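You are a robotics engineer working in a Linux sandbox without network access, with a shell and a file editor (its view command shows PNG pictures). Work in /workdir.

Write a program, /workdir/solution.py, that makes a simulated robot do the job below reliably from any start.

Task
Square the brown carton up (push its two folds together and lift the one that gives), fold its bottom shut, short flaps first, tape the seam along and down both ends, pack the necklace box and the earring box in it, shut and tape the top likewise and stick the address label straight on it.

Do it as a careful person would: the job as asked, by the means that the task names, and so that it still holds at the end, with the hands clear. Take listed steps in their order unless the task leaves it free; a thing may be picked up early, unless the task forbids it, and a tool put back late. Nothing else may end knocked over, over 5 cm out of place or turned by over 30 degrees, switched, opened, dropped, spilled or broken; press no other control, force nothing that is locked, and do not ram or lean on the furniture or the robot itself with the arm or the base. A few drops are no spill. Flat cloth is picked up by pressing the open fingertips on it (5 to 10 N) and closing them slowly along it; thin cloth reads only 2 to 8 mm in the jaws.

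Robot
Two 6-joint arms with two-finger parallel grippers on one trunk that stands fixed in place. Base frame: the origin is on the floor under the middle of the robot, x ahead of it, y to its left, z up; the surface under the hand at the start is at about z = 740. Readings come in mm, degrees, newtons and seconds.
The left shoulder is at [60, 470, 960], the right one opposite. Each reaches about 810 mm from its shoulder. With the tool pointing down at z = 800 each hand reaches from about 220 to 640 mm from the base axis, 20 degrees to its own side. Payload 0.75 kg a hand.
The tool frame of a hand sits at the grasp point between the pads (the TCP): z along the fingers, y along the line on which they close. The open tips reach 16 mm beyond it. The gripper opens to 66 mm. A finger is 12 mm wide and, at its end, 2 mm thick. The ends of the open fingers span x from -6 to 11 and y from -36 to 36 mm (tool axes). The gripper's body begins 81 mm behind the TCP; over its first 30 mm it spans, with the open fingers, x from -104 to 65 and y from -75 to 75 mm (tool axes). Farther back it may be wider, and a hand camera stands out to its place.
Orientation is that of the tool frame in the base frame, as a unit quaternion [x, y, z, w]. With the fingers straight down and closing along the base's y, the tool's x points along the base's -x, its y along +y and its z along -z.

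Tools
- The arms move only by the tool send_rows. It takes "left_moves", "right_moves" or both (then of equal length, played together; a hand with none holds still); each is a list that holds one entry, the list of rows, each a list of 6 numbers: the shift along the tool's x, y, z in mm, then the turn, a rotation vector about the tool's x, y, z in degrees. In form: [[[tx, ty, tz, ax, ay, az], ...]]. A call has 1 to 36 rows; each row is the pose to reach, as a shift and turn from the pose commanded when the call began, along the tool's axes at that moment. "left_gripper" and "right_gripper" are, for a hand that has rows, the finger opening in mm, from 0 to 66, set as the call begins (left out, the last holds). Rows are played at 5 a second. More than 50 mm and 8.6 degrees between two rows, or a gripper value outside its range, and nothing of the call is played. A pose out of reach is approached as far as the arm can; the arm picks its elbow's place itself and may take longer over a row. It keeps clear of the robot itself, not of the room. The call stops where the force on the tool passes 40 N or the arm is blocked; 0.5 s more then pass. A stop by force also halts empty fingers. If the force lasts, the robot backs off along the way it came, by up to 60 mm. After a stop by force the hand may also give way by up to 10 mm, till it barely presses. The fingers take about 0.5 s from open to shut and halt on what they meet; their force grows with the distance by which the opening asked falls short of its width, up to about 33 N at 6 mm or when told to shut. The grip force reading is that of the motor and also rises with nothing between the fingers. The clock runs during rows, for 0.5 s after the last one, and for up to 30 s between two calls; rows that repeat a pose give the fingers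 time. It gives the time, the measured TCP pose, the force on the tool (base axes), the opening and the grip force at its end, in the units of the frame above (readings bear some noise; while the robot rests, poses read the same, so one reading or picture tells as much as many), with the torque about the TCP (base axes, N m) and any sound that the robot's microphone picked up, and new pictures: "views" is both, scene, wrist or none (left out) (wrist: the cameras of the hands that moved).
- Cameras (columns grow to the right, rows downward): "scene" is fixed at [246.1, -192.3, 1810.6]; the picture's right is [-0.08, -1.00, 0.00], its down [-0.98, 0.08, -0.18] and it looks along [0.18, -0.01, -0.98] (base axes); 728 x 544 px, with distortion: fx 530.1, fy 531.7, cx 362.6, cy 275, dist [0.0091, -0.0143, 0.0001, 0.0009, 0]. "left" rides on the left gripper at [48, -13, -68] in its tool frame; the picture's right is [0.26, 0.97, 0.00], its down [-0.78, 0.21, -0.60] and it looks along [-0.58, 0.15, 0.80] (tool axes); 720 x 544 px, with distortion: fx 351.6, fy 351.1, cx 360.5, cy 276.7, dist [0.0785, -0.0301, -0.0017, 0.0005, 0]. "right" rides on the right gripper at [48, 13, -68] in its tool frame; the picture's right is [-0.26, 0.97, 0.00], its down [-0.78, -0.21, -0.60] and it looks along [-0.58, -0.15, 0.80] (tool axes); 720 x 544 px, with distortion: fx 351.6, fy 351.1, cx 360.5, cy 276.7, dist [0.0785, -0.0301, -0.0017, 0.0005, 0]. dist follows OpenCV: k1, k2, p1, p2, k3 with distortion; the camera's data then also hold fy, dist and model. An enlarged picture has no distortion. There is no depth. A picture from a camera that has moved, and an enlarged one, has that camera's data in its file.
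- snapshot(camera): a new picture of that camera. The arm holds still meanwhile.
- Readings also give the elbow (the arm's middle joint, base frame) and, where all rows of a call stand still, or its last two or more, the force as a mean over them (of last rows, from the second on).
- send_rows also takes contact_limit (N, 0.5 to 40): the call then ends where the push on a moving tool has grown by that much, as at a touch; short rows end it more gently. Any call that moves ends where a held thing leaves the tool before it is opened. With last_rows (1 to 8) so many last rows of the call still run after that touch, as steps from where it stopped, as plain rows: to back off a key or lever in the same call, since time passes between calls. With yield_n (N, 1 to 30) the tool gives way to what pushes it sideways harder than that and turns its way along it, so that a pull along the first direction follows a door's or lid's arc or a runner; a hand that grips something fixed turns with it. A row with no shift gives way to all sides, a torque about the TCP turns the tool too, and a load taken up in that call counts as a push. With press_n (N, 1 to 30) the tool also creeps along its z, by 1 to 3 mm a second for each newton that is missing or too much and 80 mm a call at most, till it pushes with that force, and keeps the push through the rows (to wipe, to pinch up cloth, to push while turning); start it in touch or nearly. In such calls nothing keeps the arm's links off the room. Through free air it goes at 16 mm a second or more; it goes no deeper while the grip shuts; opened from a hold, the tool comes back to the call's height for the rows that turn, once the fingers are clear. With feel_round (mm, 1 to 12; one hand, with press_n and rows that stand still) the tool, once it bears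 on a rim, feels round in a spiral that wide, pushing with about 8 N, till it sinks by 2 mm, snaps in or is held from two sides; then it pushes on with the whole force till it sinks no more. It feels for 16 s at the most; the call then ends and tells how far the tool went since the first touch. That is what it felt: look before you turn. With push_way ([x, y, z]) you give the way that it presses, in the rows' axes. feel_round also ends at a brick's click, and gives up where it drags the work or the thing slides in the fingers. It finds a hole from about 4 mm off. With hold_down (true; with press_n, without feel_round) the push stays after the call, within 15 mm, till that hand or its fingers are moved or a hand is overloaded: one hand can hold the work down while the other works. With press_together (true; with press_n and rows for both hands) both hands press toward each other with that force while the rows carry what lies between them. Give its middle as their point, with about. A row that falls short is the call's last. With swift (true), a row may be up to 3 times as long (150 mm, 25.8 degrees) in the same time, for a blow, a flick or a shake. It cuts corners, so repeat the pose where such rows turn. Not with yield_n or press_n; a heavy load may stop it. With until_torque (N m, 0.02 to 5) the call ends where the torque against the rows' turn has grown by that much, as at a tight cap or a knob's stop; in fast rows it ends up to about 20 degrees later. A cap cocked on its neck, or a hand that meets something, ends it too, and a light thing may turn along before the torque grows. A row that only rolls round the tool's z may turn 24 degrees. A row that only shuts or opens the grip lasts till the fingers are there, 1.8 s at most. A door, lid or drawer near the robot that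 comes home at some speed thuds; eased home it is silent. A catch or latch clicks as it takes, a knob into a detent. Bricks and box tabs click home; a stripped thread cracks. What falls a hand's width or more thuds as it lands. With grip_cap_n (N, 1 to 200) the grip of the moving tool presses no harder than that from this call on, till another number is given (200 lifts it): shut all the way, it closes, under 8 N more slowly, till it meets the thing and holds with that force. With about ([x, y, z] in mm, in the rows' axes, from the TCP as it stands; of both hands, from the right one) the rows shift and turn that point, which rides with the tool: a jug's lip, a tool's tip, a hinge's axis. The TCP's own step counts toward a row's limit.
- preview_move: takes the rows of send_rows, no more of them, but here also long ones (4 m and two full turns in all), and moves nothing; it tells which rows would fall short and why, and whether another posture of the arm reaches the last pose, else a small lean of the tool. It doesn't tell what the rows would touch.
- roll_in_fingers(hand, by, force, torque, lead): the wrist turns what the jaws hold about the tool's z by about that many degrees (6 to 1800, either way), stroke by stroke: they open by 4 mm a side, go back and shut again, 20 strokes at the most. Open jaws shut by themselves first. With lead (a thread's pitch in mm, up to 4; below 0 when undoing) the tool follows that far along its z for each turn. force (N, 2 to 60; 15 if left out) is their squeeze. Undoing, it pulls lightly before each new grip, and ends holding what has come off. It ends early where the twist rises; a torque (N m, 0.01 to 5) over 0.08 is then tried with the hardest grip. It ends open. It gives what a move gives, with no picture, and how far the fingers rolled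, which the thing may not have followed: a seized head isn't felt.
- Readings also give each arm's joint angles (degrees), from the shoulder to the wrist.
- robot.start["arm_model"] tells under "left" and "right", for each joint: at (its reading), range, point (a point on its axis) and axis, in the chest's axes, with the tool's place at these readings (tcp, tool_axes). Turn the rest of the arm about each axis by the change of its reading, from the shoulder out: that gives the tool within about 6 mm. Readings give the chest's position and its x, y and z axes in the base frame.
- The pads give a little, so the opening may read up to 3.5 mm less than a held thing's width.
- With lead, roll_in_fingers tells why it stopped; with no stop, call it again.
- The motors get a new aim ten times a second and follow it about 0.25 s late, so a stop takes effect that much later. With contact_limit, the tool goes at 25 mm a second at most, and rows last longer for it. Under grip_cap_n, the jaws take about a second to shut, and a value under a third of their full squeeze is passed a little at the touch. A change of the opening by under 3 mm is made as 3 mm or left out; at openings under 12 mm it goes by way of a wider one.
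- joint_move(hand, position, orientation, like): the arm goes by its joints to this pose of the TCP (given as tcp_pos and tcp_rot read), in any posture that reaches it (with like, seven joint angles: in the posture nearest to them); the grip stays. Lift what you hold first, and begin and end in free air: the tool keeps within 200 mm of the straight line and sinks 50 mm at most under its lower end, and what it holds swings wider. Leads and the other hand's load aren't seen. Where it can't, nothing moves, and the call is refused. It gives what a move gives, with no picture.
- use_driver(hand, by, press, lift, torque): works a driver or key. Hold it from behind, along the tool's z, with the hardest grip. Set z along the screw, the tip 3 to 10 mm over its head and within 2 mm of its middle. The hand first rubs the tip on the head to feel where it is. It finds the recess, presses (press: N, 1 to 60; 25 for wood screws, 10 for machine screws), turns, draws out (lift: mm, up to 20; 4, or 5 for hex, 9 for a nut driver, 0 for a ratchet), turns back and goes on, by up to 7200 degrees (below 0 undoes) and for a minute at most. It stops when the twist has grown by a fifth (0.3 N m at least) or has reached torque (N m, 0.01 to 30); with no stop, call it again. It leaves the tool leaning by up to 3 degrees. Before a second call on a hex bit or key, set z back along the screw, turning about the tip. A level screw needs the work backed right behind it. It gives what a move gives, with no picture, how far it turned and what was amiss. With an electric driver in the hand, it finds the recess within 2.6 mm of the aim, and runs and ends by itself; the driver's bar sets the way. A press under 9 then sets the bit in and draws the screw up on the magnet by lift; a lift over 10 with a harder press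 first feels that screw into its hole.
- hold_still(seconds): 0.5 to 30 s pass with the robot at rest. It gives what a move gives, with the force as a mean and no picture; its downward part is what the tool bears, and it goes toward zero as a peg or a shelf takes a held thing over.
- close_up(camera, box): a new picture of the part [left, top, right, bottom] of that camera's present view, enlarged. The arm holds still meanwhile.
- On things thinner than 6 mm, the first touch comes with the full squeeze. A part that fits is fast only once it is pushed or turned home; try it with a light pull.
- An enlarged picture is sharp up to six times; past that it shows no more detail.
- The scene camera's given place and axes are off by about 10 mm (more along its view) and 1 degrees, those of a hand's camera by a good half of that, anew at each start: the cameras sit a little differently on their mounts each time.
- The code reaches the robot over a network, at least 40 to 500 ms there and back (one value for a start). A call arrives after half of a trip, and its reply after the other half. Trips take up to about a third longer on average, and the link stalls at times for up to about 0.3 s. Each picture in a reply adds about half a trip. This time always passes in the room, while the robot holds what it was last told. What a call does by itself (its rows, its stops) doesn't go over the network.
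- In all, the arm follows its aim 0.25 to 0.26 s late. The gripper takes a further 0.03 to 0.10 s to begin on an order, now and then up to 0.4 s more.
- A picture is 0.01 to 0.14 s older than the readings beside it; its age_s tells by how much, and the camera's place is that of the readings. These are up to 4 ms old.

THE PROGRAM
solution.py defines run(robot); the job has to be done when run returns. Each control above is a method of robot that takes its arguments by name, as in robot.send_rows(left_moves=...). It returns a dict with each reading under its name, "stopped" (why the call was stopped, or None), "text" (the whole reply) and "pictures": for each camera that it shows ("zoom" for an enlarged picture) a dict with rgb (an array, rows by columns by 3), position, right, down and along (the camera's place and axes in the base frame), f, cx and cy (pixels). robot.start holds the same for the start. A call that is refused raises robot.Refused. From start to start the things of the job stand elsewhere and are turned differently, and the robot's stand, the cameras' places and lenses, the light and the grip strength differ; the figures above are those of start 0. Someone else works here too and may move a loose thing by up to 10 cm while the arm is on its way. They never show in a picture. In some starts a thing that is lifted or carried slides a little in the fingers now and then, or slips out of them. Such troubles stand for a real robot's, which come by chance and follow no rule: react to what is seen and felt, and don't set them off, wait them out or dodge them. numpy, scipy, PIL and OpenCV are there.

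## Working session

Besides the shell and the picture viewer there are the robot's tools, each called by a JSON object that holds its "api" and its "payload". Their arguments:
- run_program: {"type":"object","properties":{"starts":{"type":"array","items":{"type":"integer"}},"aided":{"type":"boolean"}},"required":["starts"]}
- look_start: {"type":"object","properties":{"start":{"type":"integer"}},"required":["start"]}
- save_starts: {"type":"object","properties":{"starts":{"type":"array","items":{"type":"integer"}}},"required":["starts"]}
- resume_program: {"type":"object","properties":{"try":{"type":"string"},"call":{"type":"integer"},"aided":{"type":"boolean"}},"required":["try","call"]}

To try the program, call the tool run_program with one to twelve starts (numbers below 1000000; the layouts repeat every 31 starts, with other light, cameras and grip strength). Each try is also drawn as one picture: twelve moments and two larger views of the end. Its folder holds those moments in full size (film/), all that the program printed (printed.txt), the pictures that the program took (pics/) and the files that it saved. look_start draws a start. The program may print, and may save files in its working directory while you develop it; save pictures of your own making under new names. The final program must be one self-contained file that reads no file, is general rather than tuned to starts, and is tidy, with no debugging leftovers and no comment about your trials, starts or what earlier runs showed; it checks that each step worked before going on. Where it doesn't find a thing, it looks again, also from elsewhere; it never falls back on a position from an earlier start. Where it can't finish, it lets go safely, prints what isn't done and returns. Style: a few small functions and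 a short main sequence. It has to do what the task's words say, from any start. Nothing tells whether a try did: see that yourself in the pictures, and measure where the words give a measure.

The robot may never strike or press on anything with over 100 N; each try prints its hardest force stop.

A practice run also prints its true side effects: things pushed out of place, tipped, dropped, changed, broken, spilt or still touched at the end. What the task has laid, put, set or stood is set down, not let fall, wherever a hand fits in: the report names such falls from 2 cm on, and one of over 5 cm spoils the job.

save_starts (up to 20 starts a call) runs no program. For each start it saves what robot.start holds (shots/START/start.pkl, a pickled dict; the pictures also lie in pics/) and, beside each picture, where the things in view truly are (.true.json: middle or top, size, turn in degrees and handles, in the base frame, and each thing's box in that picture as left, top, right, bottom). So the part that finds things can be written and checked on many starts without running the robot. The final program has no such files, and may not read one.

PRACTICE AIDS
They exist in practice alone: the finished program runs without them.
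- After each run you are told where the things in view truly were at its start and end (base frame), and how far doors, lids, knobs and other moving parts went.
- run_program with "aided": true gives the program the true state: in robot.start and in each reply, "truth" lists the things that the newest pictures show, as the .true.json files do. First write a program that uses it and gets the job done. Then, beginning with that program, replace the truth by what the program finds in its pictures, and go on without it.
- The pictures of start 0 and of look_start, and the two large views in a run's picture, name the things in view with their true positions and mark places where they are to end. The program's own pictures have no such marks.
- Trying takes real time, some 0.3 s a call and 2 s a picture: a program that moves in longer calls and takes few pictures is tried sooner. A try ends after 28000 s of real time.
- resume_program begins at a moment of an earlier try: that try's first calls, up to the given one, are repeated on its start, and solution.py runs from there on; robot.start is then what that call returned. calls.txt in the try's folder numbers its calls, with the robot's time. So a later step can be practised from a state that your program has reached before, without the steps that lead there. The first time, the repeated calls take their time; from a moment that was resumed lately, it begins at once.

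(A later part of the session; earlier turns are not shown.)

```bash
cd /workdir && cat dev/k1.py dev/k2.py dev/k3.py dev/k4.py
```

```text
C7 = Carton((416, -62, 818.5), rz(-89)@np.column_stack([X, Z, -Y]))
def chuck(c, y, z, x, tilt, flip):
    """right hand, open, tips along the carton's y"""
    R = c.R@rot(Y, -tilt)@tool(-X, Y*flip)
    return finger_at(c.at(x, y, z), R)
def turned(c, pivot, deg, lift):
    Q = rot(c.R[:, 0], deg)
    return Carton(pivot+Q@(c.c-pivot)+lift*Z, Q@c.R)
def jaw(c, h, y, z, squeeze, tilt, flip):
    """open hand against an end wall, tips along the carton's y, wrist toward +z by tilt"""
    s = SIDE[h]
    return finger_at(c.at(-s*(108.5-squeeze), y, z), c.R@rot(Y, s*tilt)@tool(s*X, Y*flip))
def nip(c, h, y, depth, dip, flip):
    """jaws on the free edge of a short flap"""
    return c.at(-SIDE[h]*106.75, y, 122-depth), c.R@rx(-dip)@tool(-Z, X*flip)
def nipl(c, x, depth, slant, flip):
    """right jaws on the free edge of the upper long flap"""
    return c.at(x, 76.75, 125.5-depth), c.R@ry(slant)@tool(-Z, Y*flip)
def rolled(c, deg, shift):
    return Carton(c.c+shift, rot(c.R[:, 0], -deg)@c.R)
def tipping(c, shift, swirl):
    return [Carton(c.c+shift*d/90+l*Z, rz(swirl*np.sin(np.radians(2*d)))@rot(c.R[:, 0], -d)@c.R) for d, l in ((0,0),(10,45),(25,80),(45,95),(65,90),(90,70),(90,46))]
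def nips(c, lean_, flip, y=55, z=108):
    """right jaws on the right short flap, from above and from its free end"""
    return c.at(106.75, y, z), c.R@rx(lean_)@tool(-Y, X*flip)
def tipped(c, to, yaw):
    out=[]
    for d, l in ((0,0),(10,55),(25,100),(45,120),(65,120),(90,100),(90,47)):
        out.append(Carton(np.r_[c.c[:2]+(np.array(to)-c.c[:2])*d/90, c.c[2]+l], rz(yaw*d/90)@rot(c.R[:,0],-d)@c.R))
    return out
def back(p, d): return p[0]-d*p[1][:,2], p[1]
def standing(b, high=125.5, up=1):
    t=b.truth['brown carton']; R=rz(t['yaw'])
    return Carton(np.r_[np.array(t['centre'][:2])+R[:2,1]*76.75, 740+high], R)
def fence(c, h, way):
    """the other hand's half of the room"""
    return Box(c.at(0,0,0)-way*100+Z*200, tool(way, Z), (260,400,200))
def fold_plan(c, h, side, angles, room, others, r=55, x=0):
    out=c.R@rz(90*side)@X; inward=np.degrees(np.arctan2(-out[1],-out[0]))
    def spot(th, gap=0):
        hinge,way,normal=c.flap(side,1,th); return hinge+r*way+(CARD+gap)*normal-c.R[:,0]*(45 if side==3 else 70)*(side%2)
    def state(th):
        a=list(others); a[side]=th; return a
    opts={}
    for head in (-40,-20,0,20,40,55):
        for d0,d1 in ((45,60),(55,70),(60,80)) if angles[-1]>100 else ((35,45),(45,55),(55,65)):
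            for roll in (0,90,180,-90):
                R=lambda th:aimed(inward+head,d0+(d1-d0)*max(0,th)/angles[-1],roll)
                opts[head,d0,roll]=[finger_at(spot(0,25),R(0))]+[finger_at(spot(th),R(th)) for th in angles]
    rooms=[room+c.boxes(state(th))+[fence(c,h,out)] for th in [0]+list(angles)]
    return choose(h,opts,0,rooms)
def raised(a,up):
    p,R=a.aim; home=unit([60-p[0],470*SIDE[a.h]-p[1],0])
    for k in range(8):
        q=ik(a.h,p+Z*up+home*12*k,R,a.goal)
        if q is not None and joint_margin(q)>4: break
    return p+Z*up+home*12*k,R
def lift(b,hs,up=60): b.follow({h:[raised(b.arms[h],up)] for h in hs},speed=12)
def fold(b, c, sides, angles, room, others, rep):
    plans={h:fold_plan(c,h,s,angles,room,others) for h,s in sides.items()}
    for h,(k,poses,qs) in plans.items(): travel(b,h,qs[0],room+c.boxes(others),0)
    b.follow({h:p[1][1:] for h,p in plans.items()},speed=8); rep(angles[-1])
def astride(c,side,x,z,y,lean_,flip):
    Q=c.R@rz(90*side); R=Q@tool(-Z,X*flip)@ry(-lean_)
    return finger_at(c.c+Q@[x,y,47+z],R)
def crimp_plan(c,h,side,room):
    opts={(y,l,f):[astride(c,side,x,z,y,l,f) for x,z in ((98,62),(94,-32),(102,-32))] for y in (-20,0,20) for l in (0,10,20,-10,-20) for f in (1,-1)}
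    up=[70,0,70,0]; up[side]=None
    return choose(h,opts,66,room+c.boxes(up))
def crimp(b,c,h,side,room,rep):
    key,p,qs=crimp_plan(c,h,side,room); travel(b,h,qs[0],room+c.boxes([70,0,70,0]),66)
    b.go(h,p[1],p[2],speed=10); b.grip(h,14); b.grip(h,14); b.grip(h,66); b.go(h,(p[2][0]+75*Z,p[2][1])); rep('off')

def astride_seam(c,x,y,z,heading,dip,roll): return finger_at(c.at(x,y,54+z),aimed(heading,dip,roll))
def gun_in_tool(b):
    t=b.truth['red tape gun']; a=b.R
    ce=a.R.T@(t['centre']-a.p); d=ce-a.R.T@(t['handles'][0]-a.p)
    G=ry(-np.degrees(np.arctan2(d[2],d[0])))
    G=G@rz(np.degrees(np.arcsin(d[1]/np.linalg.norm(d)))-11)
    return ce,G
HANG=(np.array([66,20.5,70]),ry(-41.7))
ROLLER=np.array([141.5,-48.5,0])
GUN=[span((-153,-30,-17),(-27,-6,17)),span((-14,-44,-29),(92,61,29)),span((90,-60,-29),(153,-20,29))]
def gun_at(c,held,x,z,tilt,y=0):
    G=c.R@ry(tilt)@np.column_stack([-Z,-X,Y]); R=G@held[1].T
    return c.at(x,y,z)-G@ROLLER-R@held[0],R
def gun_skin(held): return np.vstack([g.moved(*held).skin(20) for g in GUN])
def gun_boxes(held,p,R): return [g.moved(*held).moved(p,R) for g in GUN]
def hold_plan(c,room):
    extra=[]
    for x,z in ((-125,0),(-110,66),(-45,66)):
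        p,R=gun_at(c,HANG,x,z,0); extra+=gun_boxes(HANG,p,R)+arm_boxes('right',min(ik_all('right',p,R),key=lambda q:abs(q[3])),22)
    yaw=np.degrees(np.arctan2(c.R[1,0],c.R[0,0]))
    opts={(x,hd,dip,roll):[astride_seam(c,x,y,z,yaw+hd,dip,roll) for y,z in ((16,75),(16,45),(8,20),(0,0))] for x in (35,50) for hd in (-35,-45,-55) for dip in (45,52,60) for roll in (0,180)}
    return choose('left',opts,66,room+extra+c.boxes([90,90,90,90]))
def take_gun(b,room,g=(424,-465,16)):
    G=lambda x,y,z:np.array([g[0],g[1],740.])+rz(g[2])@[x,y,z]
    def at(i,lam):
        v=ry(i)@[-233,0,29]; R=rz(g[2])@ry(-lam)@DOWN
        return G(148+v[0],-18,v[2])-R@[4,0,8],R
    p,R=at(0,0)
    travel(b,'right',min(ik_all('right',p+100*Z,R),key=lambda q:abs(q[3])),room,66); b.go('right',(p,R)); b.settle('right'); b.grip('right',0); b.grip('right',0)
    b.go('right',*[at(i,lam) for i,lam in ((15,20),(30,55),(42,80),(50,78),(62,66))],speed=12,turn=4)
    p,R=at(62,66); b.go('right',(p+50*Z,R),speed=10)
    b.go('right',(p+110*Z,rz(g[2])@ry(-37)@DOWN),speed=10,turn=3)
def roller_now(b,c):
    t=b.truth['red tape gun']; ce,G=gun_in_tool(b); a=b.R
    return c.R.T@(a.p+a.R@(ce+G@ROLLER)-c.c)
def zoom_at(b,P,half=55):
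    v=b.view(); u=proj(v,np.array([P],float))[0]; b.look('scene',[u[0]-half*4/3,u[1]-half,u[0]+half*4/3,u[1]+half])
def side_plan(c,room,x=-30):
    yaw=np.degrees(np.arctan2(c.R[1,0],c.R[0,0]))
    slab=[Box(c.at(0,-50,250),c.R,(700,170,390))]
    opts={(hd,dip,roll):[astride_seam(c,x,58,z,yaw+hd,dip,roll) for z in (30,0)] for hd in (-60,-75,-90) for dip in (35,45,55) for roll in (0,180,90,-90)}
    return choose('left',opts,0,room+slab+c.boxes([90,90,90,90]))
def eye_at(b,h,P,frm,room,load=None):
    a=b.arms[h]; d=unit(np.subtract(P,frm)); opts={}
    for roll in range(0,360,30):
        cam=np.array([-.25,.06*SIDE[h],1.05]); A=tool(cam,Y); R=tool(d,[.3,.5,.2])@rz(roll)@A.T
        opts[roll]=[(np.asarray(frm,float)-R@[48,-13*SIDE[h],-68],R)]
    k,p,q=choose(h,opts,66,around(b,h,room)); travel(b,h,q[0],room,66); return b.view(h)
def holding(phi,xg):
    G=ry(phi-90); return np.array([4,0,8.])+G@[-xg,18,0],G

def gun_rep(b,c,t):
    b.look(); t_=b.truth['red tape gun']; d=c.R.T@np.subtract(t_['handles'][0],t_['centre']); ce,G=gun_in_tool(b); k=b.truth['brown carton']
    print(t,'roller',roller_now(b,c).round(),'tilt',round(np.degrees(np.arctan2(d[0],d[2]))-11),'phi',round(np.degrees(np.arctan2(G[0,0],G[2,0]))),'e',(c.R.T@(b.R.p-b.R.aim[0])).round(),'o',b.R.opening,'box',k['centre'],k['yaw'],k['tilt'],'M',round((c.R.T@b.R.moment)[1],1),'Le',(c.R.T@(b.L.p-b.L.aim[0])).round())
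def standing(b, high=125.5, up=1):
    b.look(); t=b.truth['brown carton']; R=rz(t['yaw'])
    w=[b.truth[k]['now'] if k!='back wall' else 180-b.truth[k]['now'] for k in ('left wall','right wall','back wall') if k in b.truth]
    return Carton(np.r_[np.array(t['centre'][:2])+(rz(t['yaw']+(w[0] if w else 90))@X)[:2]*76.75, 740+high], R)
def heading(v): return np.degrees(np.arctan2(v[1],v[0]))
GUN_WEIGHT, GUN_MIDDLE = 4.5, np.array([10,0,0.])
def roll_at(c,held,x,z,tilt,y=0,force=(0,0)):
    """Tool pose and load with the roller's axle at x, z of the carton, pushed back by force (along x, along z)."""
    G=c.R@ry(tilt)@np.column_stack([-Z,-X,Y]); F=c.R@[force[0],0,force[1]]
    grip=held[1].T@([4,0,8]-held[0]); lever=G@(ROLLER-grip)
    pry=(np.cross(lever,F)+np.cross(G@(GUN_MIDDLE-grip),-Z*GUN_WEIGHT))@G[:,2]/1000
    R=G@rz(-4.5*np.tanh(pry/.9)-.3*pry)@held[1].T
    return c.at(x,y,z)-lever-R@[4,0,8],R,wrench(F,lever+R@[4,0,8])
def gun_room(c,held,stations):
    extra=[]
    for s in stations:
        p,R=gun_at(c,held,*s); extra+=gun_boxes(held,p,R)+[box.moved(p,R) for box in BODY]
    return extra
def hold_plan(c,room,xs,heads,sweep):
    yaw=heading(c.R[:,0])
    opts={(x,hd,dip,roll):[astride_seam(c,x,y,z,yaw+hd,dip,roll) for y,z in sweep] for x in xs for hd in heads for dip in (38,45,52,60) for roll in (0,180)}
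    return choose('left',opts,66,room+c.boxes([90,90,90,90]))
def bear(b,force):
    a=b.L; b.go('left',(*a.aim,wrench(Z*force,a.aim[1]@[4,0,16])),speed=4)
SWEEP_IN=((16,75),(16,45),(8,20),(0,0))
NOMINAL=holding(37,-85)
def first_hold(c,room): return hold_plan(c,room+gun_room(c,NOMINAL,((15,66,25),(15,110,25))),(-70,),(0,-15,-30),SWEEP_IN)
def last_hold(c,room):
    yaw=heading(c.R[:,0]); room=room+gun_room(c,NOMINAL,((-140,0,0),(-122,0,8),(-122,50,8)))+c.boxes([90]*4)
    for y in (25,35,45,55):
        opts={(x,y,hd,dip,roll):[astride_seam(c,x,y,z,yaw+hd,dip,roll) for z in (30,0)] for x in (-50,-25,0) for hd in (-35,-50,-65) for dip in (35,45,55) for roll in (0,90,180,-90)}
        try: return choose('left',opts,0,room,bar=8)
        except RuntimeError: pass
    return choose('left',opts,0,room)
def flaps(b): return ' '.join(f"{''.join(w[0] for w in k.split())}={v['now']:.0f}" for k, v in sorted(b.truth.items()) if 'now' in v and abs(v['now']) > 1.5 and k not in ('back wall', 'right wall'))
def gun_rep(b,c,t):
    n=standing(b,c.c[2]-740); t_=b.truth['red tape gun']; d=c.R.T@np.subtract(t_['handles'][0],t_['centre']); ce,G=gun_in_tool(b)
    print(t,'roller',roller_now(b,c).round(),'tilt',round(np.degrees(np.arctan2(d[0],d[2]))-11),'phi',round(np.degrees(np.arctan2(G[0,0],G[2,0]))),'dq',b.R.q-b.R.goal,'o',b.R.opening,'box',(c.R.T@(n.c-c.c))[:2].round(),round(heading(n.R[:,0])),'M',round((c.R.T@b.R.moment)[1],1),'Le',(c.R.T@(b.L.p-b.L.aim[0])).round())
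def first_strip(b,c,held,rep):
    G=lambda *a,**k:roll_at(c,held,*a,**k)
    b.go('right',G(130,110,0,-230),G(50,100,20,-90),G(15,85,25),speed=20,turn=3); b.settle('right'); rep('over')
    b.go('right',G(15,66,25),G(15,66,25,force=(0,10)),speed=5); rep('down')
    b.go('right',G(102,66,28,force=(0,10)),speed=5); rep('end')
    b.go('right',G(104,68,30),G(122,66,42),G(126,46,50),speed=6,turn=3); rep('round')
    b.go('right',G(120.5,46,50),G(120.5,46,50,force=(9,0)),speed=5); rep('wall')
    b.go('right',G(120.5,2,50,force=(9,0)),speed=4); rep('low')
    b.go('right',G(122,2,50),G(140,5,46),G(145,40,36,-130),G(130,100,15,-200),speed=10,turn=3); rep('cut')
def second_strip(b,c,held,rep):
    G=lambda *a,**k:roll_at(c,held,*a,**k)
    b.go('right',G(-30,90,0,-140),G(-140,70,0,-60),G(-140,5,0),speed=20,turn=3); b.settle('right'); rep('pre')
    yield
    b.go('right',G(-121,4,4),G(-120.5,4,6,force=(-8.5,0)),speed=5); rep('wall')
    b.go('right',G(-120.5,46,6,force=(-8.5,0)),speed=4); rep('high')
    b.go('right',G(-122,46,6),speed=4); yield
    b.go('right',G(-124,70,8),G(-102,72,10),G(-102,66,10),G(-102,66,10,force=(0,10)),speed=6); rep('top')
    b.go('right',G(30,66,15,force=(0,10)),speed=5); rep('mid')
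    b.go('right',G(30,68,15),G(60,110,15),G(130,110,0,-230),speed=12,turn=3); rep('cut')
def gripnear(c,depth,lift=0,x=0,slant=-10): return c.at(x,-76.75,125.5-depth+lift), c.R@ry(slant)@tool(-Z,Y)
def carry(b,c0,to,yaw,room):
    y0=heading(c0.R[:,0]); turn=[Carton(c0.c+np.r_[to-c0.c[:2],0]*k,rz(y0+(yaw-y0)*k)) for k in (0,.33,.66,1)]
    opts={(s,f):[(p,R@rz(f)) for p,R in [gripnear(c0,-25,0,0,s),gripnear(c0,10,0,0,s)]+[gripnear(c,10,25,0,s) for c in turn]+[gripnear(turn[-1],10,0,0,s),gripnear(turn[-1],-30,0,0,s)]] for s in (-20,-10,0,10) for f in (0,180)}
    k,p,q=choose('right',opts,30,room); travel(b,'right',q[0],room+c0.boxes(),30)
    b.go('right',p[1],speed=8); b.settle('right'); b.grip('right',0); b.go('right',*p[2:-1],speed=10); b.settle('right'); b.grip('right',30); b.go('right',p[-1])
def push_plan(c,h,side,angles,room,others,x,r=55,heads=(-40,-20,0,20,40,55,70)):
    out=c.R@rz(90*side)@X; inward=heading(-out)
    def spot(th,gap=0):
        hinge,way,normal=c.flap(side,1,th); return hinge+r*way+(CARD+gap)*normal+c.R[:,0]*x
    def state(th):
        a=list(others); a[side]=th; return a
    opts={}
    for head in heads:
        for d0,d1 in ((35,45),(45,55),(55,65)):
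            for roll in (0,90,180,-90):
                R=lambda th:aimed(inward+head,d0+(d1-d0)*max(0,th)/angles[-1],roll)
                opts[head,d0,roll]=[finger_at(spot(angles[0],25),R(angles[0]))]+[finger_at(spot(th),R(th)) for th in angles]
    rooms=[room+c.boxes(state(th)) for th in [angles[0]]+list(angles)]
    return choose(h,opts,0,rooms)
LONG_ANGLES=[0,15,30,45,60,75,92]
def long_plans(c,room,x=-50):
    return {h:push_plan(c,h,s,LONG_ANGLES,room+[fence(c,h,c.R@rz(90*s)@X)],[90,0,90,0],x) for h,s in (('left',1),('right',3))}
def hands_at(h,qs,opening): return [box for q in qs for box in arm_boxes(h,q,opening)]
def shut_long(b,c,room,rep):
    k,p,q=first_hold(c,room)
    plans={'left':push_plan(c,'left',1,LONG_ANGLES,room+[fence(c,'left',c.R[:,1])],[90,0,90,0],0),
           'right':push_plan(c,'right',3,LONG_ANGLES,room+hands_at('left',q,66)+[fence(c,'right',-c.R[:,1])],[90,0,90,0],12)}
    for h,(k,poses,qs) in plans.items(): travel(b,h,qs[0],room+c.boxes([90,0,90,0]),0)
    b.follow({h:p[1][1:] for h,p in plans.items()},speed=8); rep('folded')
    lift(b,['left'],80); c=standing(b,c.c[2]-740); k,p,q=first_hold(c,room)
    travel(b,'left',q[0],room+c.boxes([90,45,90,90]),66); b.go('left',*p[1:],speed=8); rep('on'); bear(b,14); rep('bear')
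    lift(b,['right'],80); rep('alone')
def gun_way(g,i,lam):
    v=ry(i)@[-233,0,29]; R=rz(g[2])@ry(-lam)@DOWN
    return np.array([g[0],g[1],740.])+rz(g[2])@[148+v[0],-18,v[2]]-R@[4,0,8],R
def put_gun(b,room,g=(424,-465,16)):
    p,R=gun_way(g,62,66)
    b.go('right',(p+110*Z,rz(g[2])@ry(-37)@DOWN),(p+40*Z,R),speed=15,turn=3); b.settle('right'); b.go('right',(p,R),speed=6)
    b.R.weight=(0,np.zeros(3))
    b.go('right',*[gun_way(g,i,lam) for i,lam in ((50,72),(38,66),(26,45),(13,20),(0,0))],speed=10,turn=4)
    b.grip('right',66); p,R=gun_way(g,0,0); b.go('right',(p+100*Z,R))
def seat(b):
    b.look(); ce,G=gun_in_tool(b); grip=G.T@([4,0,8]-ce); phi=np.degrees(np.arctan2(G[0,0],G[2,0]))
    G=ry(phi-90); held=(np.array([4,0,8.])-G@[grip[0],-21,grip[2]],G); print('seat',grip,round(phi,1))
    b.R.weight=(GUN_WEIGHT,held[0]+G@GUN_MIDDLE); return held
def second_strip(b,c,held,rep,F=10):
    G=lambda *a,**k:roll_at(c,held,*a,**k)
    b.go('right',G(-30,90,0,-140),G(-155,70,0,-60),G(-150,5,0),speed=20,turn=3); b.settle('right'); rep('pre')
    yield
    b.go('right',G(-121,4,2),G(-120.5,4,2,force=(-F,0)),speed=5); rep('wall')
    b.go('right',G(-120.5,46,2,force=(-F,0)),speed=4); rep('high')
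    b.go('right',G(-122,46,2),G(-132,50,2),speed=4); yield
    c=standing(b,c.c[2]-740); held=seat(b)
    b.go('right',G(-135,85,8),G(-88,85,10),speed=10); b.settle('right'); rep('over')
    b.go('right',G(-88,66,10),G(-88,66,10,force=(0,10)),speed=6); rep('top')
    b.go('right',G(30,66,15,force=(0,10)),speed=5); rep('mid')
    b.go('right',G(30,68,15),G(40,100,15),G(130,100,0,-230),speed=12,turn=3); rep('cut')
def clasp(c,h,tilt,flip,z=-10,gap=0,force=0):
    s=SIDE[h]; p,R=finger_at(c.at(-s*(108.5+gap),0,z),c.R@ry(s*tilt)@tool(s*X,Y*flip))
    return p-s*c.R[:,0]*5*abs(np.sin(np.radians(tilt))),R,wrench(-s*force*c.R[:,0],R@[4,0,16])
def somersault(c,to,yaw,way,mid):
    out=[]; y0=heading(c.R[:,0]); here=np.r_[c.c[:2],y0]; there=np.r_[to,yaw]
    for d,l,w in ((0,0,here),(0,15,here),(0,15,(here+mid)/2),(0,15,mid),(20,20,mid),(45,20,mid),(70,35,mid),(90,55,mid),(110,45,mid),(135,25,mid),(160,20,mid),(180,15,mid),(180,15,(there+mid)/2),(180,15,there),(180,0,there)):
        s,co=np.sin(np.radians(d)),np.cos(np.radians(d))
        out.append((d,Carton(np.r_[w[:2],740+max(125.5*co,-54*co)+78.5*s+l],rz(w[2])@rx(way*d))))
    return out
def pivot(c,h,key,z=-10,gap=0,force=0):
    s=SIDE[h]; R=aimed(*key)
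    return (*finger_at(c.at(-s*(108.5+gap),0,z)-s*c.R[:,0]*3,R),wrench(-s*force*c.R[:,0],R@[4,0,16]))
def grasp_at(h,key,d,c,**kw):
    return pivot(c,h,key,**kw) if h=='left' else clasp(c,h,key[0]*np.cos(np.radians(d))**3,key[1],**kw)
def turn_plan(c,to,yaw,room):
    keys={'left':[(hd,dip,roll) for hd in (-60,-75,-90) for dip in (35,45,55) for roll in (0,180)],'right':[(t,f) for t in (30,40,50,60) for f in (1,-1)]}
    for mid in ((430,-60,-90),(430,-60,-100),(430,-60,-80)):
        for way in (1,-1):
            steps=somersault(c,to,yaw,way,np.array(mid)); plans={}
            try:
                for h in SIDE:
                    opts={k:[grasp_at(h,k,*s,gap=g)[:2] for s,g in [(steps[0],30)]+[(s,0) for s in steps]+[(steps[-1],30)]] for k in keys[h]}
                    rooms=[room+s.boxes([90]*4) for d,s in steps[:1]+steps+steps[-1:]]
                    plans[h]=choose(h,opts,66*(h=='right'),rooms,bar=-30)
                return steps,plans
            except RuntimeError as e: print(mid,way,e)
def turn_over(b,c,to,yaw,room,rep,F=12):
    steps,plans=turn_plan(c,to,yaw,room)
    for h,(k,p,q) in plans.items(): travel(b,h,q[0],room+c.boxes([90]*4),66*(h=='right'))
    at=lambda part,**kw:{h:[grasp_at(h,k,*s,**kw) for s in part] for h,(k,p,q) in plans.items()}
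    b.follow(at(steps[:1],gap=3),speed=6); b.follow(at(steps[:1],force=F),speed=6); rep('clasp')
    for i,j in ((1,4),(4,6),(6,8),(8,10),(10,12),(12,15)): b.follow(at(steps[i:j],force=F),speed=10,turn=4); rep(steps[j-1][0])
    b.follow(at(steps[-1:]),speed=6); b.follow(at(steps[-1:],gap=30),speed=8); rep('free'); return steps[-1][1]
```

```bash
cd /workdir && for f in e8 e16 e18 e35 e37 e40 e44 tools; do echo "## $f"; cat dev/$f.py; done; cat show
```

```text
## e8
def run(robot):
    robot=Log(robot); b=dev_load(robot,'017_start7/state_ready.pkl')
    o=np.array([415,-60,740.]); C=rz(-89); ex,ey=C[:,0],C[:,1]
    P=lambda x,y,z:o+C@[x,y,z]
    RL=lean(ex,42,ex); RR=lean(-ex,27,-ex)
    tl=lambda x,z,y=0:(P(x,-30+y,z)-RL@[4,0,16],RL)
    tr=lambda x,z,y=0:(P(x,-30+y,z)-RR@[4,-33,16],RR)
    def arc(th,push): return tr(105+150*np.cos(np.radians(th))-push,3.5+150*np.sin(np.radians(th)))
    b.follow({'left':[tl(-114,0),tl(-109,0)],'right':[tr(268,8.5),tr(260,8.5)]},speed=5); b.settle('right',tol=.7)
    b.follow({'left':[tl(-104,-1),tl(-94,-1,-7)],'right':[tr(253,8.5),tr(243,8.5,-4)]},speed=3); b.say()
    b.follow({'left':[tl(-94,-1,-7)]*3,'right':[arc(t,14) for t in (5,10,15)]},speed=4); b.say(); b.look(); b.state()
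    b.follow({'left':[tl(-106+l,-1,-l*.6) for l in (10,8,6)],'right':[arc(t,p) for t,p in ((22,12),(30,9),(40,6))]},speed=8); b.say(); b.look(); b.state()
    b.go('right',*[arc(t,5) for t in (50,60)],speed=10); b.say(); b.look(); b.state()
    b.go('right',*[arc(t,3) for t in (70,80,89)],speed=10); b.say(); b.look(); b.state(); b.look('right')
    dev_save(b,'up')
    for t in (80,70,55):
        b.go('right',arc(t,-2),speed=10); b.say(t); b.look(); b.state()
    b.look('right'); b.look('left')
## e16
def run(robot):
    robot=Log(robot); b=dev_load(robot,'019_start7/state_up.pkl')
    o=np.array([416,-61,740.]); C=rz(-89); ex,ey=C[:,0],C[:,1]
    P=lambda x,y,z:o+C@[x,y,z]
    RR=lean(-ex,27,-ex)
    tl=lambda x,z,y=0,l=42:finger_at(P(x,-30+y,z),lean(ex,l,ex))
    tr=lambda x,z,y=0:(P(x,-30+y,z)-RR@[4,-33,16],RR)
    def arc(th,down): return tr(105+(150-down)*np.cos(np.radians(th)),3.5+(150-down)*np.sin(np.radians(th)))
    def rep(t): b.look(); b.brief(t)
    b.go('right',arc(89,7)); b.go('left',tl(-130,10),tl(-230,130))
    for t in (100,110,120,130,140):
        b.go('right',arc(t,7),speed=8); rep(t)
    b.robot.hold_still(seconds=5); rep('held')
    b.go('right',arc(130,4),arc(120,3),arc(110,2),speed=8); rep('110')
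    p,R=arc(110,2); b.go('right',(p+30*Z,R),speed=8); rep('off')
    b.go('right',(p+70*Z+60*ex,R)); rep('off')
    b.robot.hold_still(seconds=20); rep('later')
    dev_save(b,'over')
## e18
c0=Carton((418,-62,818.5),C7.R)
def plan(c):
    steps=tipped(c,(410,-120),0)
    opts={(x,t,f):[nipl(c,x,-22,t,f)]+[nipl(s,x,12,t,f) for s in steps] for x in (0,20) for t in (0,10,20) for f in (1,-1)}
    rooms=[dev_room(TRUTH7)+c.boxes()]*2+[dev_room(TRUTH7)]*6
    return steps,choose('right',opts,30,rooms)
push=[finger_at(c0.at(0,76,125.5+d)-8*Z,aimed(1,75)) for d in (25,-48)]
def run(robot):
    robot=Log(robot); b=dev_load(robot,'034_start7/state_over.pkl')
    def rep(t): b.look(); b.brief(t)
    b.swing({'left':PARK['left']})
    key,poses,qs=choose('right',{0:push},0,dev_room(TRUTH7)); travel(b,'right',qs[0],dev_room(TRUTH7)+c0.boxes(),0)
    b.go('right',poses[1],speed=8); b.go('right',(poses[1][0]+[-15,0,40],poses[1][1])); rep('pushed')
    t=b.truth['brown carton']; c=Carton(np.r_[t['centre'][:2],818.5],rz(t['yaw'])@np.column_stack([X,Z,-Y]))
    steps,(key,poses,qs)=plan(c)
    travel(b,'right',qs[0],dev_room(TRUTH7)+c.boxes(),30)
    b.go('right',poses[1],speed=10); b.grip('right',0); rep('grip'); b.say()
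    b.go('right',*poses[2:5],speed=12); rep(45)
    b.go('right',*poses[5:7],speed=12); rep(90)
    b.go('right',poses[7],speed=6); rep('down')
    b.grip('right',30); rep('loose')
    b.go('right',nipl(steps[-1],key[0],-40,*key[1:3]),speed=10); rep('free')
    print(steps[-1].c,{k:v['centre'] for k,v in b.truth.items() if 'wall' in k})
    dev_save(b,'stand')
## e35
def run(robot):
    robot=Log(robot); b=dev_load(robot,'047_start7/state_stand.pkl'); room=dev_room(TRUTH7)
    def rep(t): pass
    carry(b,standing(b),np.array([425,-95]),-52,room); c=standing(b)
    fold(b,c,{'left':2,'right':0},[0,15,30,45,60,75,90,105,122],room,[0,0,0,0],rep); lift(b,SIDE,80)
    travel(b,'left',PARK['left'],room+c.boxes([55,0,55,0]))
    for side in (0,2): crimp(b,standing(b),'right',side,room,rep)
    c=standing(b); dev_save(b,'crimped')
    fold(b,c,{'right':3,'left':1},[0,15,30,45,60,75,92],room,[90,0,90,0],rep); lift(b,['left'],80)
    c=standing(b); k,p,q=first_hold(c,room)
    travel(b,'left',q[0],room+c.boxes([90,45,90,90]),66); b.go('left',*p[1:],speed=8); bear(b,18)
    lift(b,['right'],80); c=standing(b); print(c.c,heading(c.R[:,0]),flaps(b))
    take_gun(b,room+c.boxes([90]*4)); b.R.weight=(GUN_WEIGHT,NOMINAL[0]+NOMINAL[1]@GUN_MIDDLE)
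    b.look(); held=gun_in_tool(b); dev_save(b,'gun',held=held)
    first_strip(b,c,held,lambda t:gun_rep(b,c,t)); zoom_at(b,c.at(0,0,50),80); dev_save(b,'strip1',held=held)
    pickle.dump(DEVLOG,open('devlog.pkl','wb'))
## e37
def run(robot):
    robot=Log(robot); b=dev_load(robot,'067_start7/state_crimped.pkl'); room=dev_room(TRUTH7)
    def rep(t): c=standing(b); print(t,c.c[:2].round(),round(heading(c.R[:,0])),flaps(b),'Le',(c.R.T@(b.L.p-b.L.aim[0])).round())
    shut_long(b,standing(b),room,rep); c=standing(b); dev_save(b,'held')
    take_gun(b,room+c.boxes([90]*4)); b.R.weight=(GUN_WEIGHT,NOMINAL[0]+NOMINAL[1]@GUN_MIDDLE)
    b.look(); held=gun_in_tool(b); print(held[0],NOMINAL[0]); dev_save(b,'gun',held=held)
    first_strip(b,c,held,lambda t:gun_rep(b,c,t)); lift(b,['left'],80); rep('strip'); zoom_at(b,c.at(0,0,50),80); dev_save(b,'strip1',held=held)
    c=standing(b); k,p,q=last_hold(c,room); travel(b,'left',q[0],room+c.boxes([90]*4),0); b.go('left',p[1],speed=6)
    g=second_strip(b,c,held,lambda t:gun_rep(b,c,t)); next(g); bear(b,16); next(g)
    b.go('left',p[0],(p[0][0]+c.R@[-30,110,40],p[0][1]),speed=12); list(g); zoom_at(b,c.at(0,0,50),80); dev_save(b,'strip2',held=held)
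    put_gun(b,room); b.look(); print(b.truth['red tape gun']); dev_save(b,'taped')
    pickle.dump(DEVLOG,open('devlog.pkl','wb'))
## e40
def run(robot):
    robot=Log(robot); b=dev_load(robot,'070_start7/state_strip1.pkl'); room=dev_room(TRUTH7)
    c=standing(b); held=seat(b)
    def rep(t): gun_rep(b,c,t)
    k,p,q=last_hold(c,room); travel(b,'left',q[0],room+c.boxes([90]*4),0); b.go('left',p[1],speed=6)
    g=second_strip(b,c,held,rep,9.5); next(g); bear(b,22); next(g)
    b.go('left',p[0],(p[0][0]+c.R@[-30,110,40],p[0][1]),speed=12); list(g); zoom_at(b,c.at(0,0,50),80)
    put_gun(b,room); c=standing(b); dev_save(b,'taped')
    def rep(t): b.look(); b.brief(t)
    c=turn_over(b,c,(425,-92),-51,room,rep); print(c.c,c.R[:,0]); lift(b,SIDE,100); rep('end'); dev_save(b,'turned')
## e44
def run(robot):
    robot=Log(robot); b=dev_load(robot,'073_start7/state_square.pkl'); room=dev_room(TRUTH7)
    c=standing(b); y0=heading(c.R[:,0]); K={'left':(-90,35,180),'right':(110,35,0)}
    def rep(t):
        b.look(); w=[b.truth.get(k+' wall',{}).get('centre') for k in ('left','right')]; k=b.truth['brown carton']
        print(t,k['centre'],k['tilt'],'tips-walls',[(a.p+a.R@[4,0,16]-x).round() for a,x in zip((b.L,b.R),w) if x],'F',b.L.force.round(),b.R.force.round())
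    at=lambda part,**kw:{h:[pivot(s,h,k,z=-5,**kw) for s in part] for h,k in K.items()}
    S=lambda dx,dy,dz,dyaw:Carton(c.c+[dx,dy,dz],rz(y0+dyaw))
    F=12; sg=1
    for (ol,dl),(orr,dr) in (((-40,35),(-20,35)),((-4,35),(16,35)),((0,25),(0,25)),((0,45),(0,45)),((0,35),(0,35)),((-4,35),(16,35))):
        c=standing(b); y0=heading(c.R[:,0]); K.update(left=(y0+ol,dl,180),right=(y0+180+orr,dr,0))
        b.follow(at([c],gap=30),speed=10); b.follow(at([c],gap=4),at([c],force=F) and {},speed=6); b.follow(at([c],force=F),speed=6)
        rep('clasp'); s=(10*sg,0,0,0); sg=-sg; b.follow(at([S(*s)],force=F),speed=5); rep((ol,dl,orr,dr))
        b.follow(at([S(*s[:2],0,0)],gap=30),speed=6)
## tools
import sys,glob
sys.path.insert(0,'/workdir')
from mont import mont
def load_view(run,name,state):
    f=glob.glob(f'/workdir/runs/{run}*/pics/{name}*.png')[0]
    v=json.load(open(f[:-4]+'.json')); v['rgb']=cv2.imread(f)[...,::-1].copy()
    st,rest,_=pickle.load(open(glob.glob(f'/workdir/runs/{state[0]}*/state_{state[1]}.pkl')[0],'rb'))
    h=[k for k in ('left','right') if k in f.split('/')[-1]]; h=h[0] if h else None
    v['hand']=h; v['q']=h and st[h]['q']-st[h]['off']
    v['cam']=true_cam(v,st[h]['off'],st[h]['mount']) if h else true_cam(v,None,rest['scene_error'])
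    return v,st,rest
def overlay(v,lines,box=None,S=4,gain=1.3):
    im=v['rgb'][...,::-1]; x0,y0,x1,y1=box or (0,0,im.shape[1],im.shape[0])
    im=cv2.convertScaleAbs(cv2.resize(im[y0:y1,x0:x1],None,fx=S,fy=S,interpolation=cv2.INTER_CUBIC),alpha=gain)
    for L in lines:
        uv=(proj(v,np.array(L,float))+.5-[x0,y0])*S
        if np.abs(uv).max()<2e4: cv2.polylines(im,[np.round(uv*8).astype(np.int32)],False,(255,255,0),1,cv2.LINE_AA,3)
    return im
def why(h, poses, opening, rooms, load=None):
    if not isinstance(rooms[0], list): rooms=[rooms]*len(poses)
    sols=ik_all(h,*poses[0])
    if not sols: print('no ik at first'); return
    q=min(sols,key=lambda q:abs(q[3])); s=''
    for p,room in zip(poses,rooms):
        n=ik(h,*p,q)
        if n is None: print('  out of reach',p[0]); continue
        q=n; g=clearances(h,q,opening,room,load,True); print('  ',p[0].round(),q.round(),'gap',g.min().round(),'box',g.argmin(),'of',len(g))
#!/usr/bin/env python3
import sys,glob,cv2
sys.path.insert(0,'/workdir')
from mont import mont
run=glob.glob('/workdir/runs/'+sys.argv[1]+'*')[0]; sel=sys.argv[2] if len(sys.argv)>2 else ':'; cols=int(sys.argv[3]) if len(sys.argv)>3 else 2; sc=float(sys.argv[4]) if len(sys.argv)>4 else 1
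fs=sorted(glob.glob(run+'/pics/*.png'))
fs=eval('fs[%s]'%sel) if ':' in sel else [fs[int(i)] for i in sel.split(',')]
ims=[]
for f in fs:
    im=cv2.resize(cv2.imread(f),None,fx=sc,fy=sc,interpolation=cv2.INTER_AREA); cv2.putText(im,f.split('/')[-1][:-4],(4,16),0,.55,(0,255,255),2); ims.append(im)
cv2.imwrite('/workdir/pics/a.png',mont(ims,cols)); print(len(fs),'pictures')
```

View /workdir/start0/pics/000_scene.png

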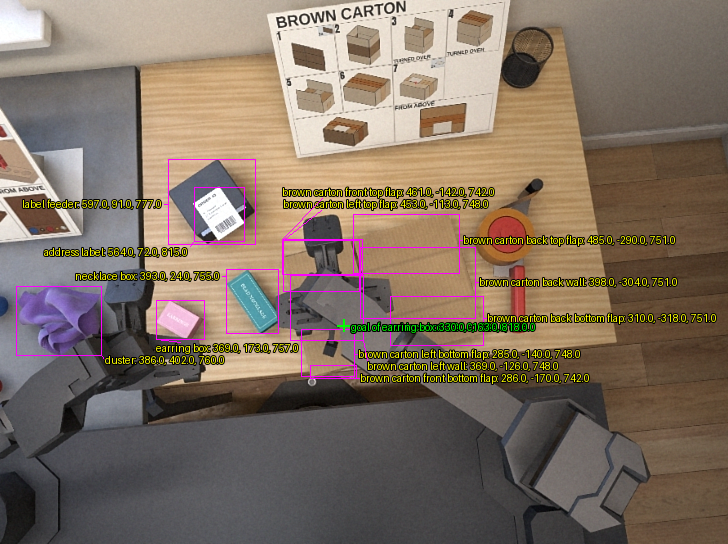

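```bash
cd /workdir
ls runs | tail -8; ls runs/073*/ ; ls runs/073*/film; ls pics | head -50; cat summ.py; python3 summ.py 2>/dev/null | head -40
```

```text
070_start7
071_start7
072_start7
073_start7
074_start7
075_start7
076_start7
077_start7
calls.txt
film
film.png
pics
printed.txt
solution.py
state_square.pkl
00_448s.png
01_475s.png
02_533s.png
03_536s.png
04_537s.png
05_560s.png
06_565s.png
07_571s.png
08_574s.png
09_576s.png
10_583s.png
11_583s.png
a.png
b.png
m0.png
m1.png
m2.png
import json,pickle,sys
for s in range(33):
    th={}
    for c in ['scene','left','right']:
        for t in json.load(open(f'shots/{s}/pics/000_{c}.true.json'))['things']:
            th.setdefault(t['name'],t)
    d=pickle.load(open(f'shots/{s}/start.pkl','rb'))
    print('==',s,d['left_tcp_pos'],d['right_tcp_pos'],d['chest position'], d['pictures']['scene']['position'])
    for n,t in th.items():
        if 'flap' in n: continue
        print('   ',n,t.get('centre',t.get('top')),t.get('size'),t.get('yaw'),t.get('pivot',''),t.get('now',''))
== 0 [274.9, 94.5, 1058.8] [319.8, -152.2, 1038.0] [0.1, 0.0, 960.1] [ 246.1 -192.3 1810.6]
    brown carton [374.0, -156.0, 742.0] [210.0, 101.0, 4.0] -81.0  
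    necklace box [393.0, 24.0, 755.0] [50.0, 120.0, 30.0] 120.0  
    brown carton inside [330.0, -163.0, 818.0] [198.0, 138.0] -81.0  
    earring box [369.0, 173.0, 757.0] [50.0, 70.0, 34.0] 145.0  
    address label [564.0, 72.0, 815.0] [60.0, 90.0, 0.0] -60.0  
    brown carton left wall [369.0, -126.0, 748.0] None None [381.0, -200.0, 749.0] 2.0
    brown carton back wall [398.0, -304.0, 751.0] None None [414.0, -408.0, 749.0] 178.0
    label feeder [597.0, 91.0, 777.0] [120.0, 118.0, 75.0] -60.0  
    duster [386.0, 402.0, 760.0] None None  
== 1 [308.7, 174.1, 1060.7] [338.6, -103.6, 1019.5] [-0.0, 0.0, 960.1] [ 110.2 -482.3 2056.6]
    brown carton [491.0, -74.0, 742.0] [210.0, 101.0, 4.0] -79.0  
    necklace box [311.0, 116.0, 755.0] [50.0, 120.0, 30.0] -21.0  
    brown carton inside [447.0, -83.0, 818.0] [198.0, 138.0] -79.0  
    earring box [447.0, 111.0, 757.0] [50.0, 70.0, 34.0] 6.0  
    address label [578.0, 132.0, 815.0] [60.0, 90.0, 0.0] -65.0  
    brown carton left wall [485.0, -44.0, 748.0] None None [500.0, -118.0, 749.0] 2.0
    brown carton back wall [520.0, -221.0, 751.0] None None [541.0, -324.0, 749.0] 178.0
    duster [386.0, 452.0, 760.0] None None  
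    label feeder [612.0, 148.0, 777.0] [120.0, 118.0, 75.0] -65.0  
    red tape gun [435.0, -432.0, 769.0] [307.0, 125.0, 58.0] 17.0  
== 2 [275.1, 92.0, 1077.0] [309.9, -170.6, 1066.5] [-0.1, 0.3, 960.1] [ 213.1  181.6 1696.6]
    brown carton [422.0, -101.0, 742.0] [210.0, 101.0, 4.0] -68.0  
    necklace box [459.0, 116.0, 755.0] [50.0, 120.0, 30.0] -53.0  
    brown carton inside [380.0, -117.0, 818.0] [198.0, 138.0] -68.0  
    earring box [323.0, 170.0, 757.0] [50.0, 70.0, 34.0] 135.0  
    address label [605.0, 146.0, 815.0] [60.0, 90.0, 0.0] -63.0  
    brown carton left wall [410.0, -73.0, 748.0] None None [438.0, -143.0, 749.0] 2.0
    brown carton back wall [476.0, -241.0, 751.0] None None [515.0, -338.0, 749.0] 178.0
== 3 [379.3, 175.8, 992.5] [324.1, -142.1, 1017.6] [0.1, -0.0, 960.1] [ 323.2 -351.1 1705.7]
    brown carton [462.0, -119.0, 742.0] [210.0, 101.0, 4.0] -68.0  
    necklace box [415.0, 78.0, 755.0] [50.0, 120.0, 30.0] -114.0  
    brown carton inside [421.0, -136.0, 818.0] [198.0, 138.0] -68.0  
    earring box [337.0, 200.0, 757.0] [50.0, 70.0, 34.0] -150.0  
    address label [602.0, 91.0, 815.0] [60.0, 90.0, 0.0] -80.0  
    brown carton left wall [451.0, -91.0, 748.0] None None [479.0, -161.0, 749.0] 2.0
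    duster [386.0, 402.0, 760.0] None None  
    brown carton back wall [518.0, -259.0, 751.0] None None [557.0, -356.0, 749.0] 178.0
    label feeder [639.0, 98.0, 777.0] [120.0, 118.0, 75.0] -80.0  
    silver dip jar [435.0, 550.0, 770.0] [45.0, 45.0, 60.0] -90.0  
```

```bash
cd /workdir && cat dev/e41.py dev/e43.py; cat runs/073*/printed.txt | cut -c1-220 | tail -30; for r in 070 072 073 077; do stat -c '%y %n' runs/${r}_start7/solution.py runs/${r}_start7/film.png; done
```

```text
def run(robot):
    robot=Log(robot); b=dev_load(robot,'072_start7/state_taped.pkl'); room=dev_room(TRUTH7)
    c=standing(b); y0=heading(c.R[:,0])
    def rep(t): b.look(); w=[b.truth.get(k+' wall',{}).get('centre') for k in ('left','right')]; b.brief(t); print('      walls',w)
    def way(c0,to,yaw): return [Carton(c0.c+np.r_[to-c0.c[:2],0]*k+Z*25,rz(y0+(yaw-y0)*k)) for k in (0,.33,.66,1)]
    steps=way(c,np.array([430,-60]),-90); end=Carton(steps[-1].c-25*Z,steps[-1].R)
    keys={'left':[(hd,dip,roll) for hd in (-60,-75,-90) for dip in (35,45,55) for roll in (0,180)],'right':[(hd,dip,roll) for hd in (80,95,110) for dip in (35,45,55) for roll in (0,180)]}
    plans={h:choose(h,{k:[pivot(c,h,k,z=-5,gap=30)[:2]]+[pivot(s,h,k,z=-5)[:2] for s in steps] for k in keys[h]},0,[room+s.boxes([90]*4) for s in [c]+steps]) for h in SIDE}
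    for h,(k,p,q) in plans.items(): travel(b,h,q[0],room+c.boxes([90]*4),0)
    at=lambda part,**kw:{h:[pivot(s,h,k,z=-5,**kw) for s in part] for h,(k,p,q) in plans.items()}
    b.follow(at([c],gap=3),speed=6); rep('near'); b.follow(at([c],force=12),speed=6); rep('clasp')
    b.follow(at(steps[:1],force=12),speed=5); rep('lift'); b.robot.hold_still(seconds=5); rep('5s')
    for s in steps[1:]: b.follow(at([s],force=12),speed=5); rep(round(heading(s.R[:,0])))
    b.follow(at([end],force=12),speed=5); b.follow(at([end],gap=30),speed=6); rep('free'); dev_save(b,'square')
def run(robot):
    robot=Log(robot); b=dev_load(robot,'073_start7/state_square.pkl'); room=dev_room(TRUTH7)
    c=standing(b); y0=heading(c.R[:,0]); K={'left':(-90,35,180),'right':(110,35,0)}
    def rep(t):
        b.look(); w=[b.truth.get(k+' wall',{}).get('centre') for k in ('left','right')]; k=b.truth['brown carton']
        print(t,k['centre'],k['tilt'],'tips-walls',[(a.p+a.R@[4,0,16]-x).round() for a,x in zip((b.L,b.R),w) if x],'F',b.L.force.round(),b.R.force.round())
    at=lambda part,**kw:{h:[pivot(s,h,k,z=-5,**kw) for s in part] for h,k in K.items()}
    S=lambda dx,dy,dz,dyaw:Carton(c.c+[dx,dy,dz],rz(y0+dyaw))
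    for F,moves in ((12,((8,0,0,0),(16,0,0,0),(16,0,4,0),(16,0,8,0),(16,0,14,0),(16,0,20,0))),(6,((0,0,5,0),(0,0,12,0),(0,0,20,0),(-8,0,20,0))),(20,((0,0,5,0),(0,0,12,0),(0,0,20,0),(8,0,20,0)))):
        c=standing(b); y0=heading(c.R[:,0])
        b.follow(at([c],gap=25),speed=6); b.follow(at([c],gap=4),speed=6); b.follow(at([c],force=F),speed=6); rep(f'clasp {F}')
        for s in moves: b.follow(at([S(*s)],force=F),speed=5); rep(s)
        b.follow(at([S(*s[:2],0,0)],force=F),speed=5); b.follow(at([S(*s[:2],0,0)],gap=30),speed=6)
        b.follow(at([S(*s[:2],0,0)],gap=31),{'left':20,'right':20}); b.follow(at([S(*s[:2],0,0)],gap=30),{'left':0,'right':0})
   choose left [-90  35 180] score 12 [  44.   26.  112.  -87.  -36. -125.] [  33.   30.   97. -105.  -45. -111.]
   choose right [110  35   0] score 14 [  12.   48.   67.   55.   82. -115.] [  17.   31.   94.   59.   72. -121.]
560s near: [371, -131, 866] y-50 t90 bbf=90 fbf=90 lbf=91 lw=87 rbf=94 Le[-1 -1 0] Re[0 0 0]
      walls [[363.0, -2.0, 866.0], [501.0, -165.0, 866.0]]
562s clasp: [381, -134, 867] y-46 t90 bbf=90 fbf=90 lbf=91 lw=87 rbf=94 Le[-1 -4 0] Re[ 1 -4 2]
      walls [[364.0, -6.0, 867.0], [513.0, -159.0, 866.0]]
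565s lift: [381, -134, 891] y-46 t92 bbf=90 fbf=90 lbf=91 lw=87 rbf=94 Le[ 0 -4 0] Re[ 1 -6 0]
      walls [[365.0, -6.0, 893.0], [512.0, -160.0, 885.0]]
565s 5s: [382, -135, 895] y-46 t93 bbf=90 fbf=90 lbf=91 lw=87 rbf=94 Le[ 0 -4 0] Re[ 1 -6 0]
      walls [[365.0, -7.0, 896.0], [514.0, -161.0, 887.0]]
574s -63: [368, -113, 867] y-61 t90 bbf=90 fbf=90 lbf=91 lw=87 rbf=94 Le[ 5 -3 6] Re[ 3 -8 0]
      walls [[386.0, 14.0, 867.0], [489.0, -173.0, 866.0]]
576s -76: [353, -92, 866] y-72 t90 bbf=90 fbf=90 lbf=91 lw=87 rbf=94 Le[ 2 -2 2] Re[ 3 -6 1]
      walls [[395.0, 30.0, 866.0], [460.0, -173.0, 866.0]]
578s -90: [333, -63, 866] y-86 t90 bbf=90 fbf=90 lbf=91 lw=87 rbf=94 Le[2 0 1] Re[ 4 -4 1]
      walls [[402.0, 46.0, 866.0], [418.0, -167.0, 866.0]]
582s free: [332, -61, 866] y-86 t90 bbf=90 fbf=90 lbf=91 lw=87 rbf=94 Le[-1 -1 1] Re[0 0 1]
      walls [[402.0, 47.0, 866.0], [416.0, -166.0, 866.0]]
SAVED square after call 22 t 582.5
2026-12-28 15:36:30.596678486 +0000 runs/070_start7/solution.py
1970-01-01 00:00:00.000000000 +0000 runs/070_start7/film.png
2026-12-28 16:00:08.451948062 +0000 runs/072_start7/solution.py
1970-01-01 00:00:00.000000000 +0000 runs/072_start7/film.png
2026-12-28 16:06:23.319361982 +0000 runs/073_start7/solution.py
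1970-01-01 00:00:00.000000000 +0000 runs/073_start7/film.png
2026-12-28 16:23:32.014807988 +0000 runs/077_start7/solution.py
1970-01-01 00:00:00.000000000 +0000 runs/077_start7/film.png
```

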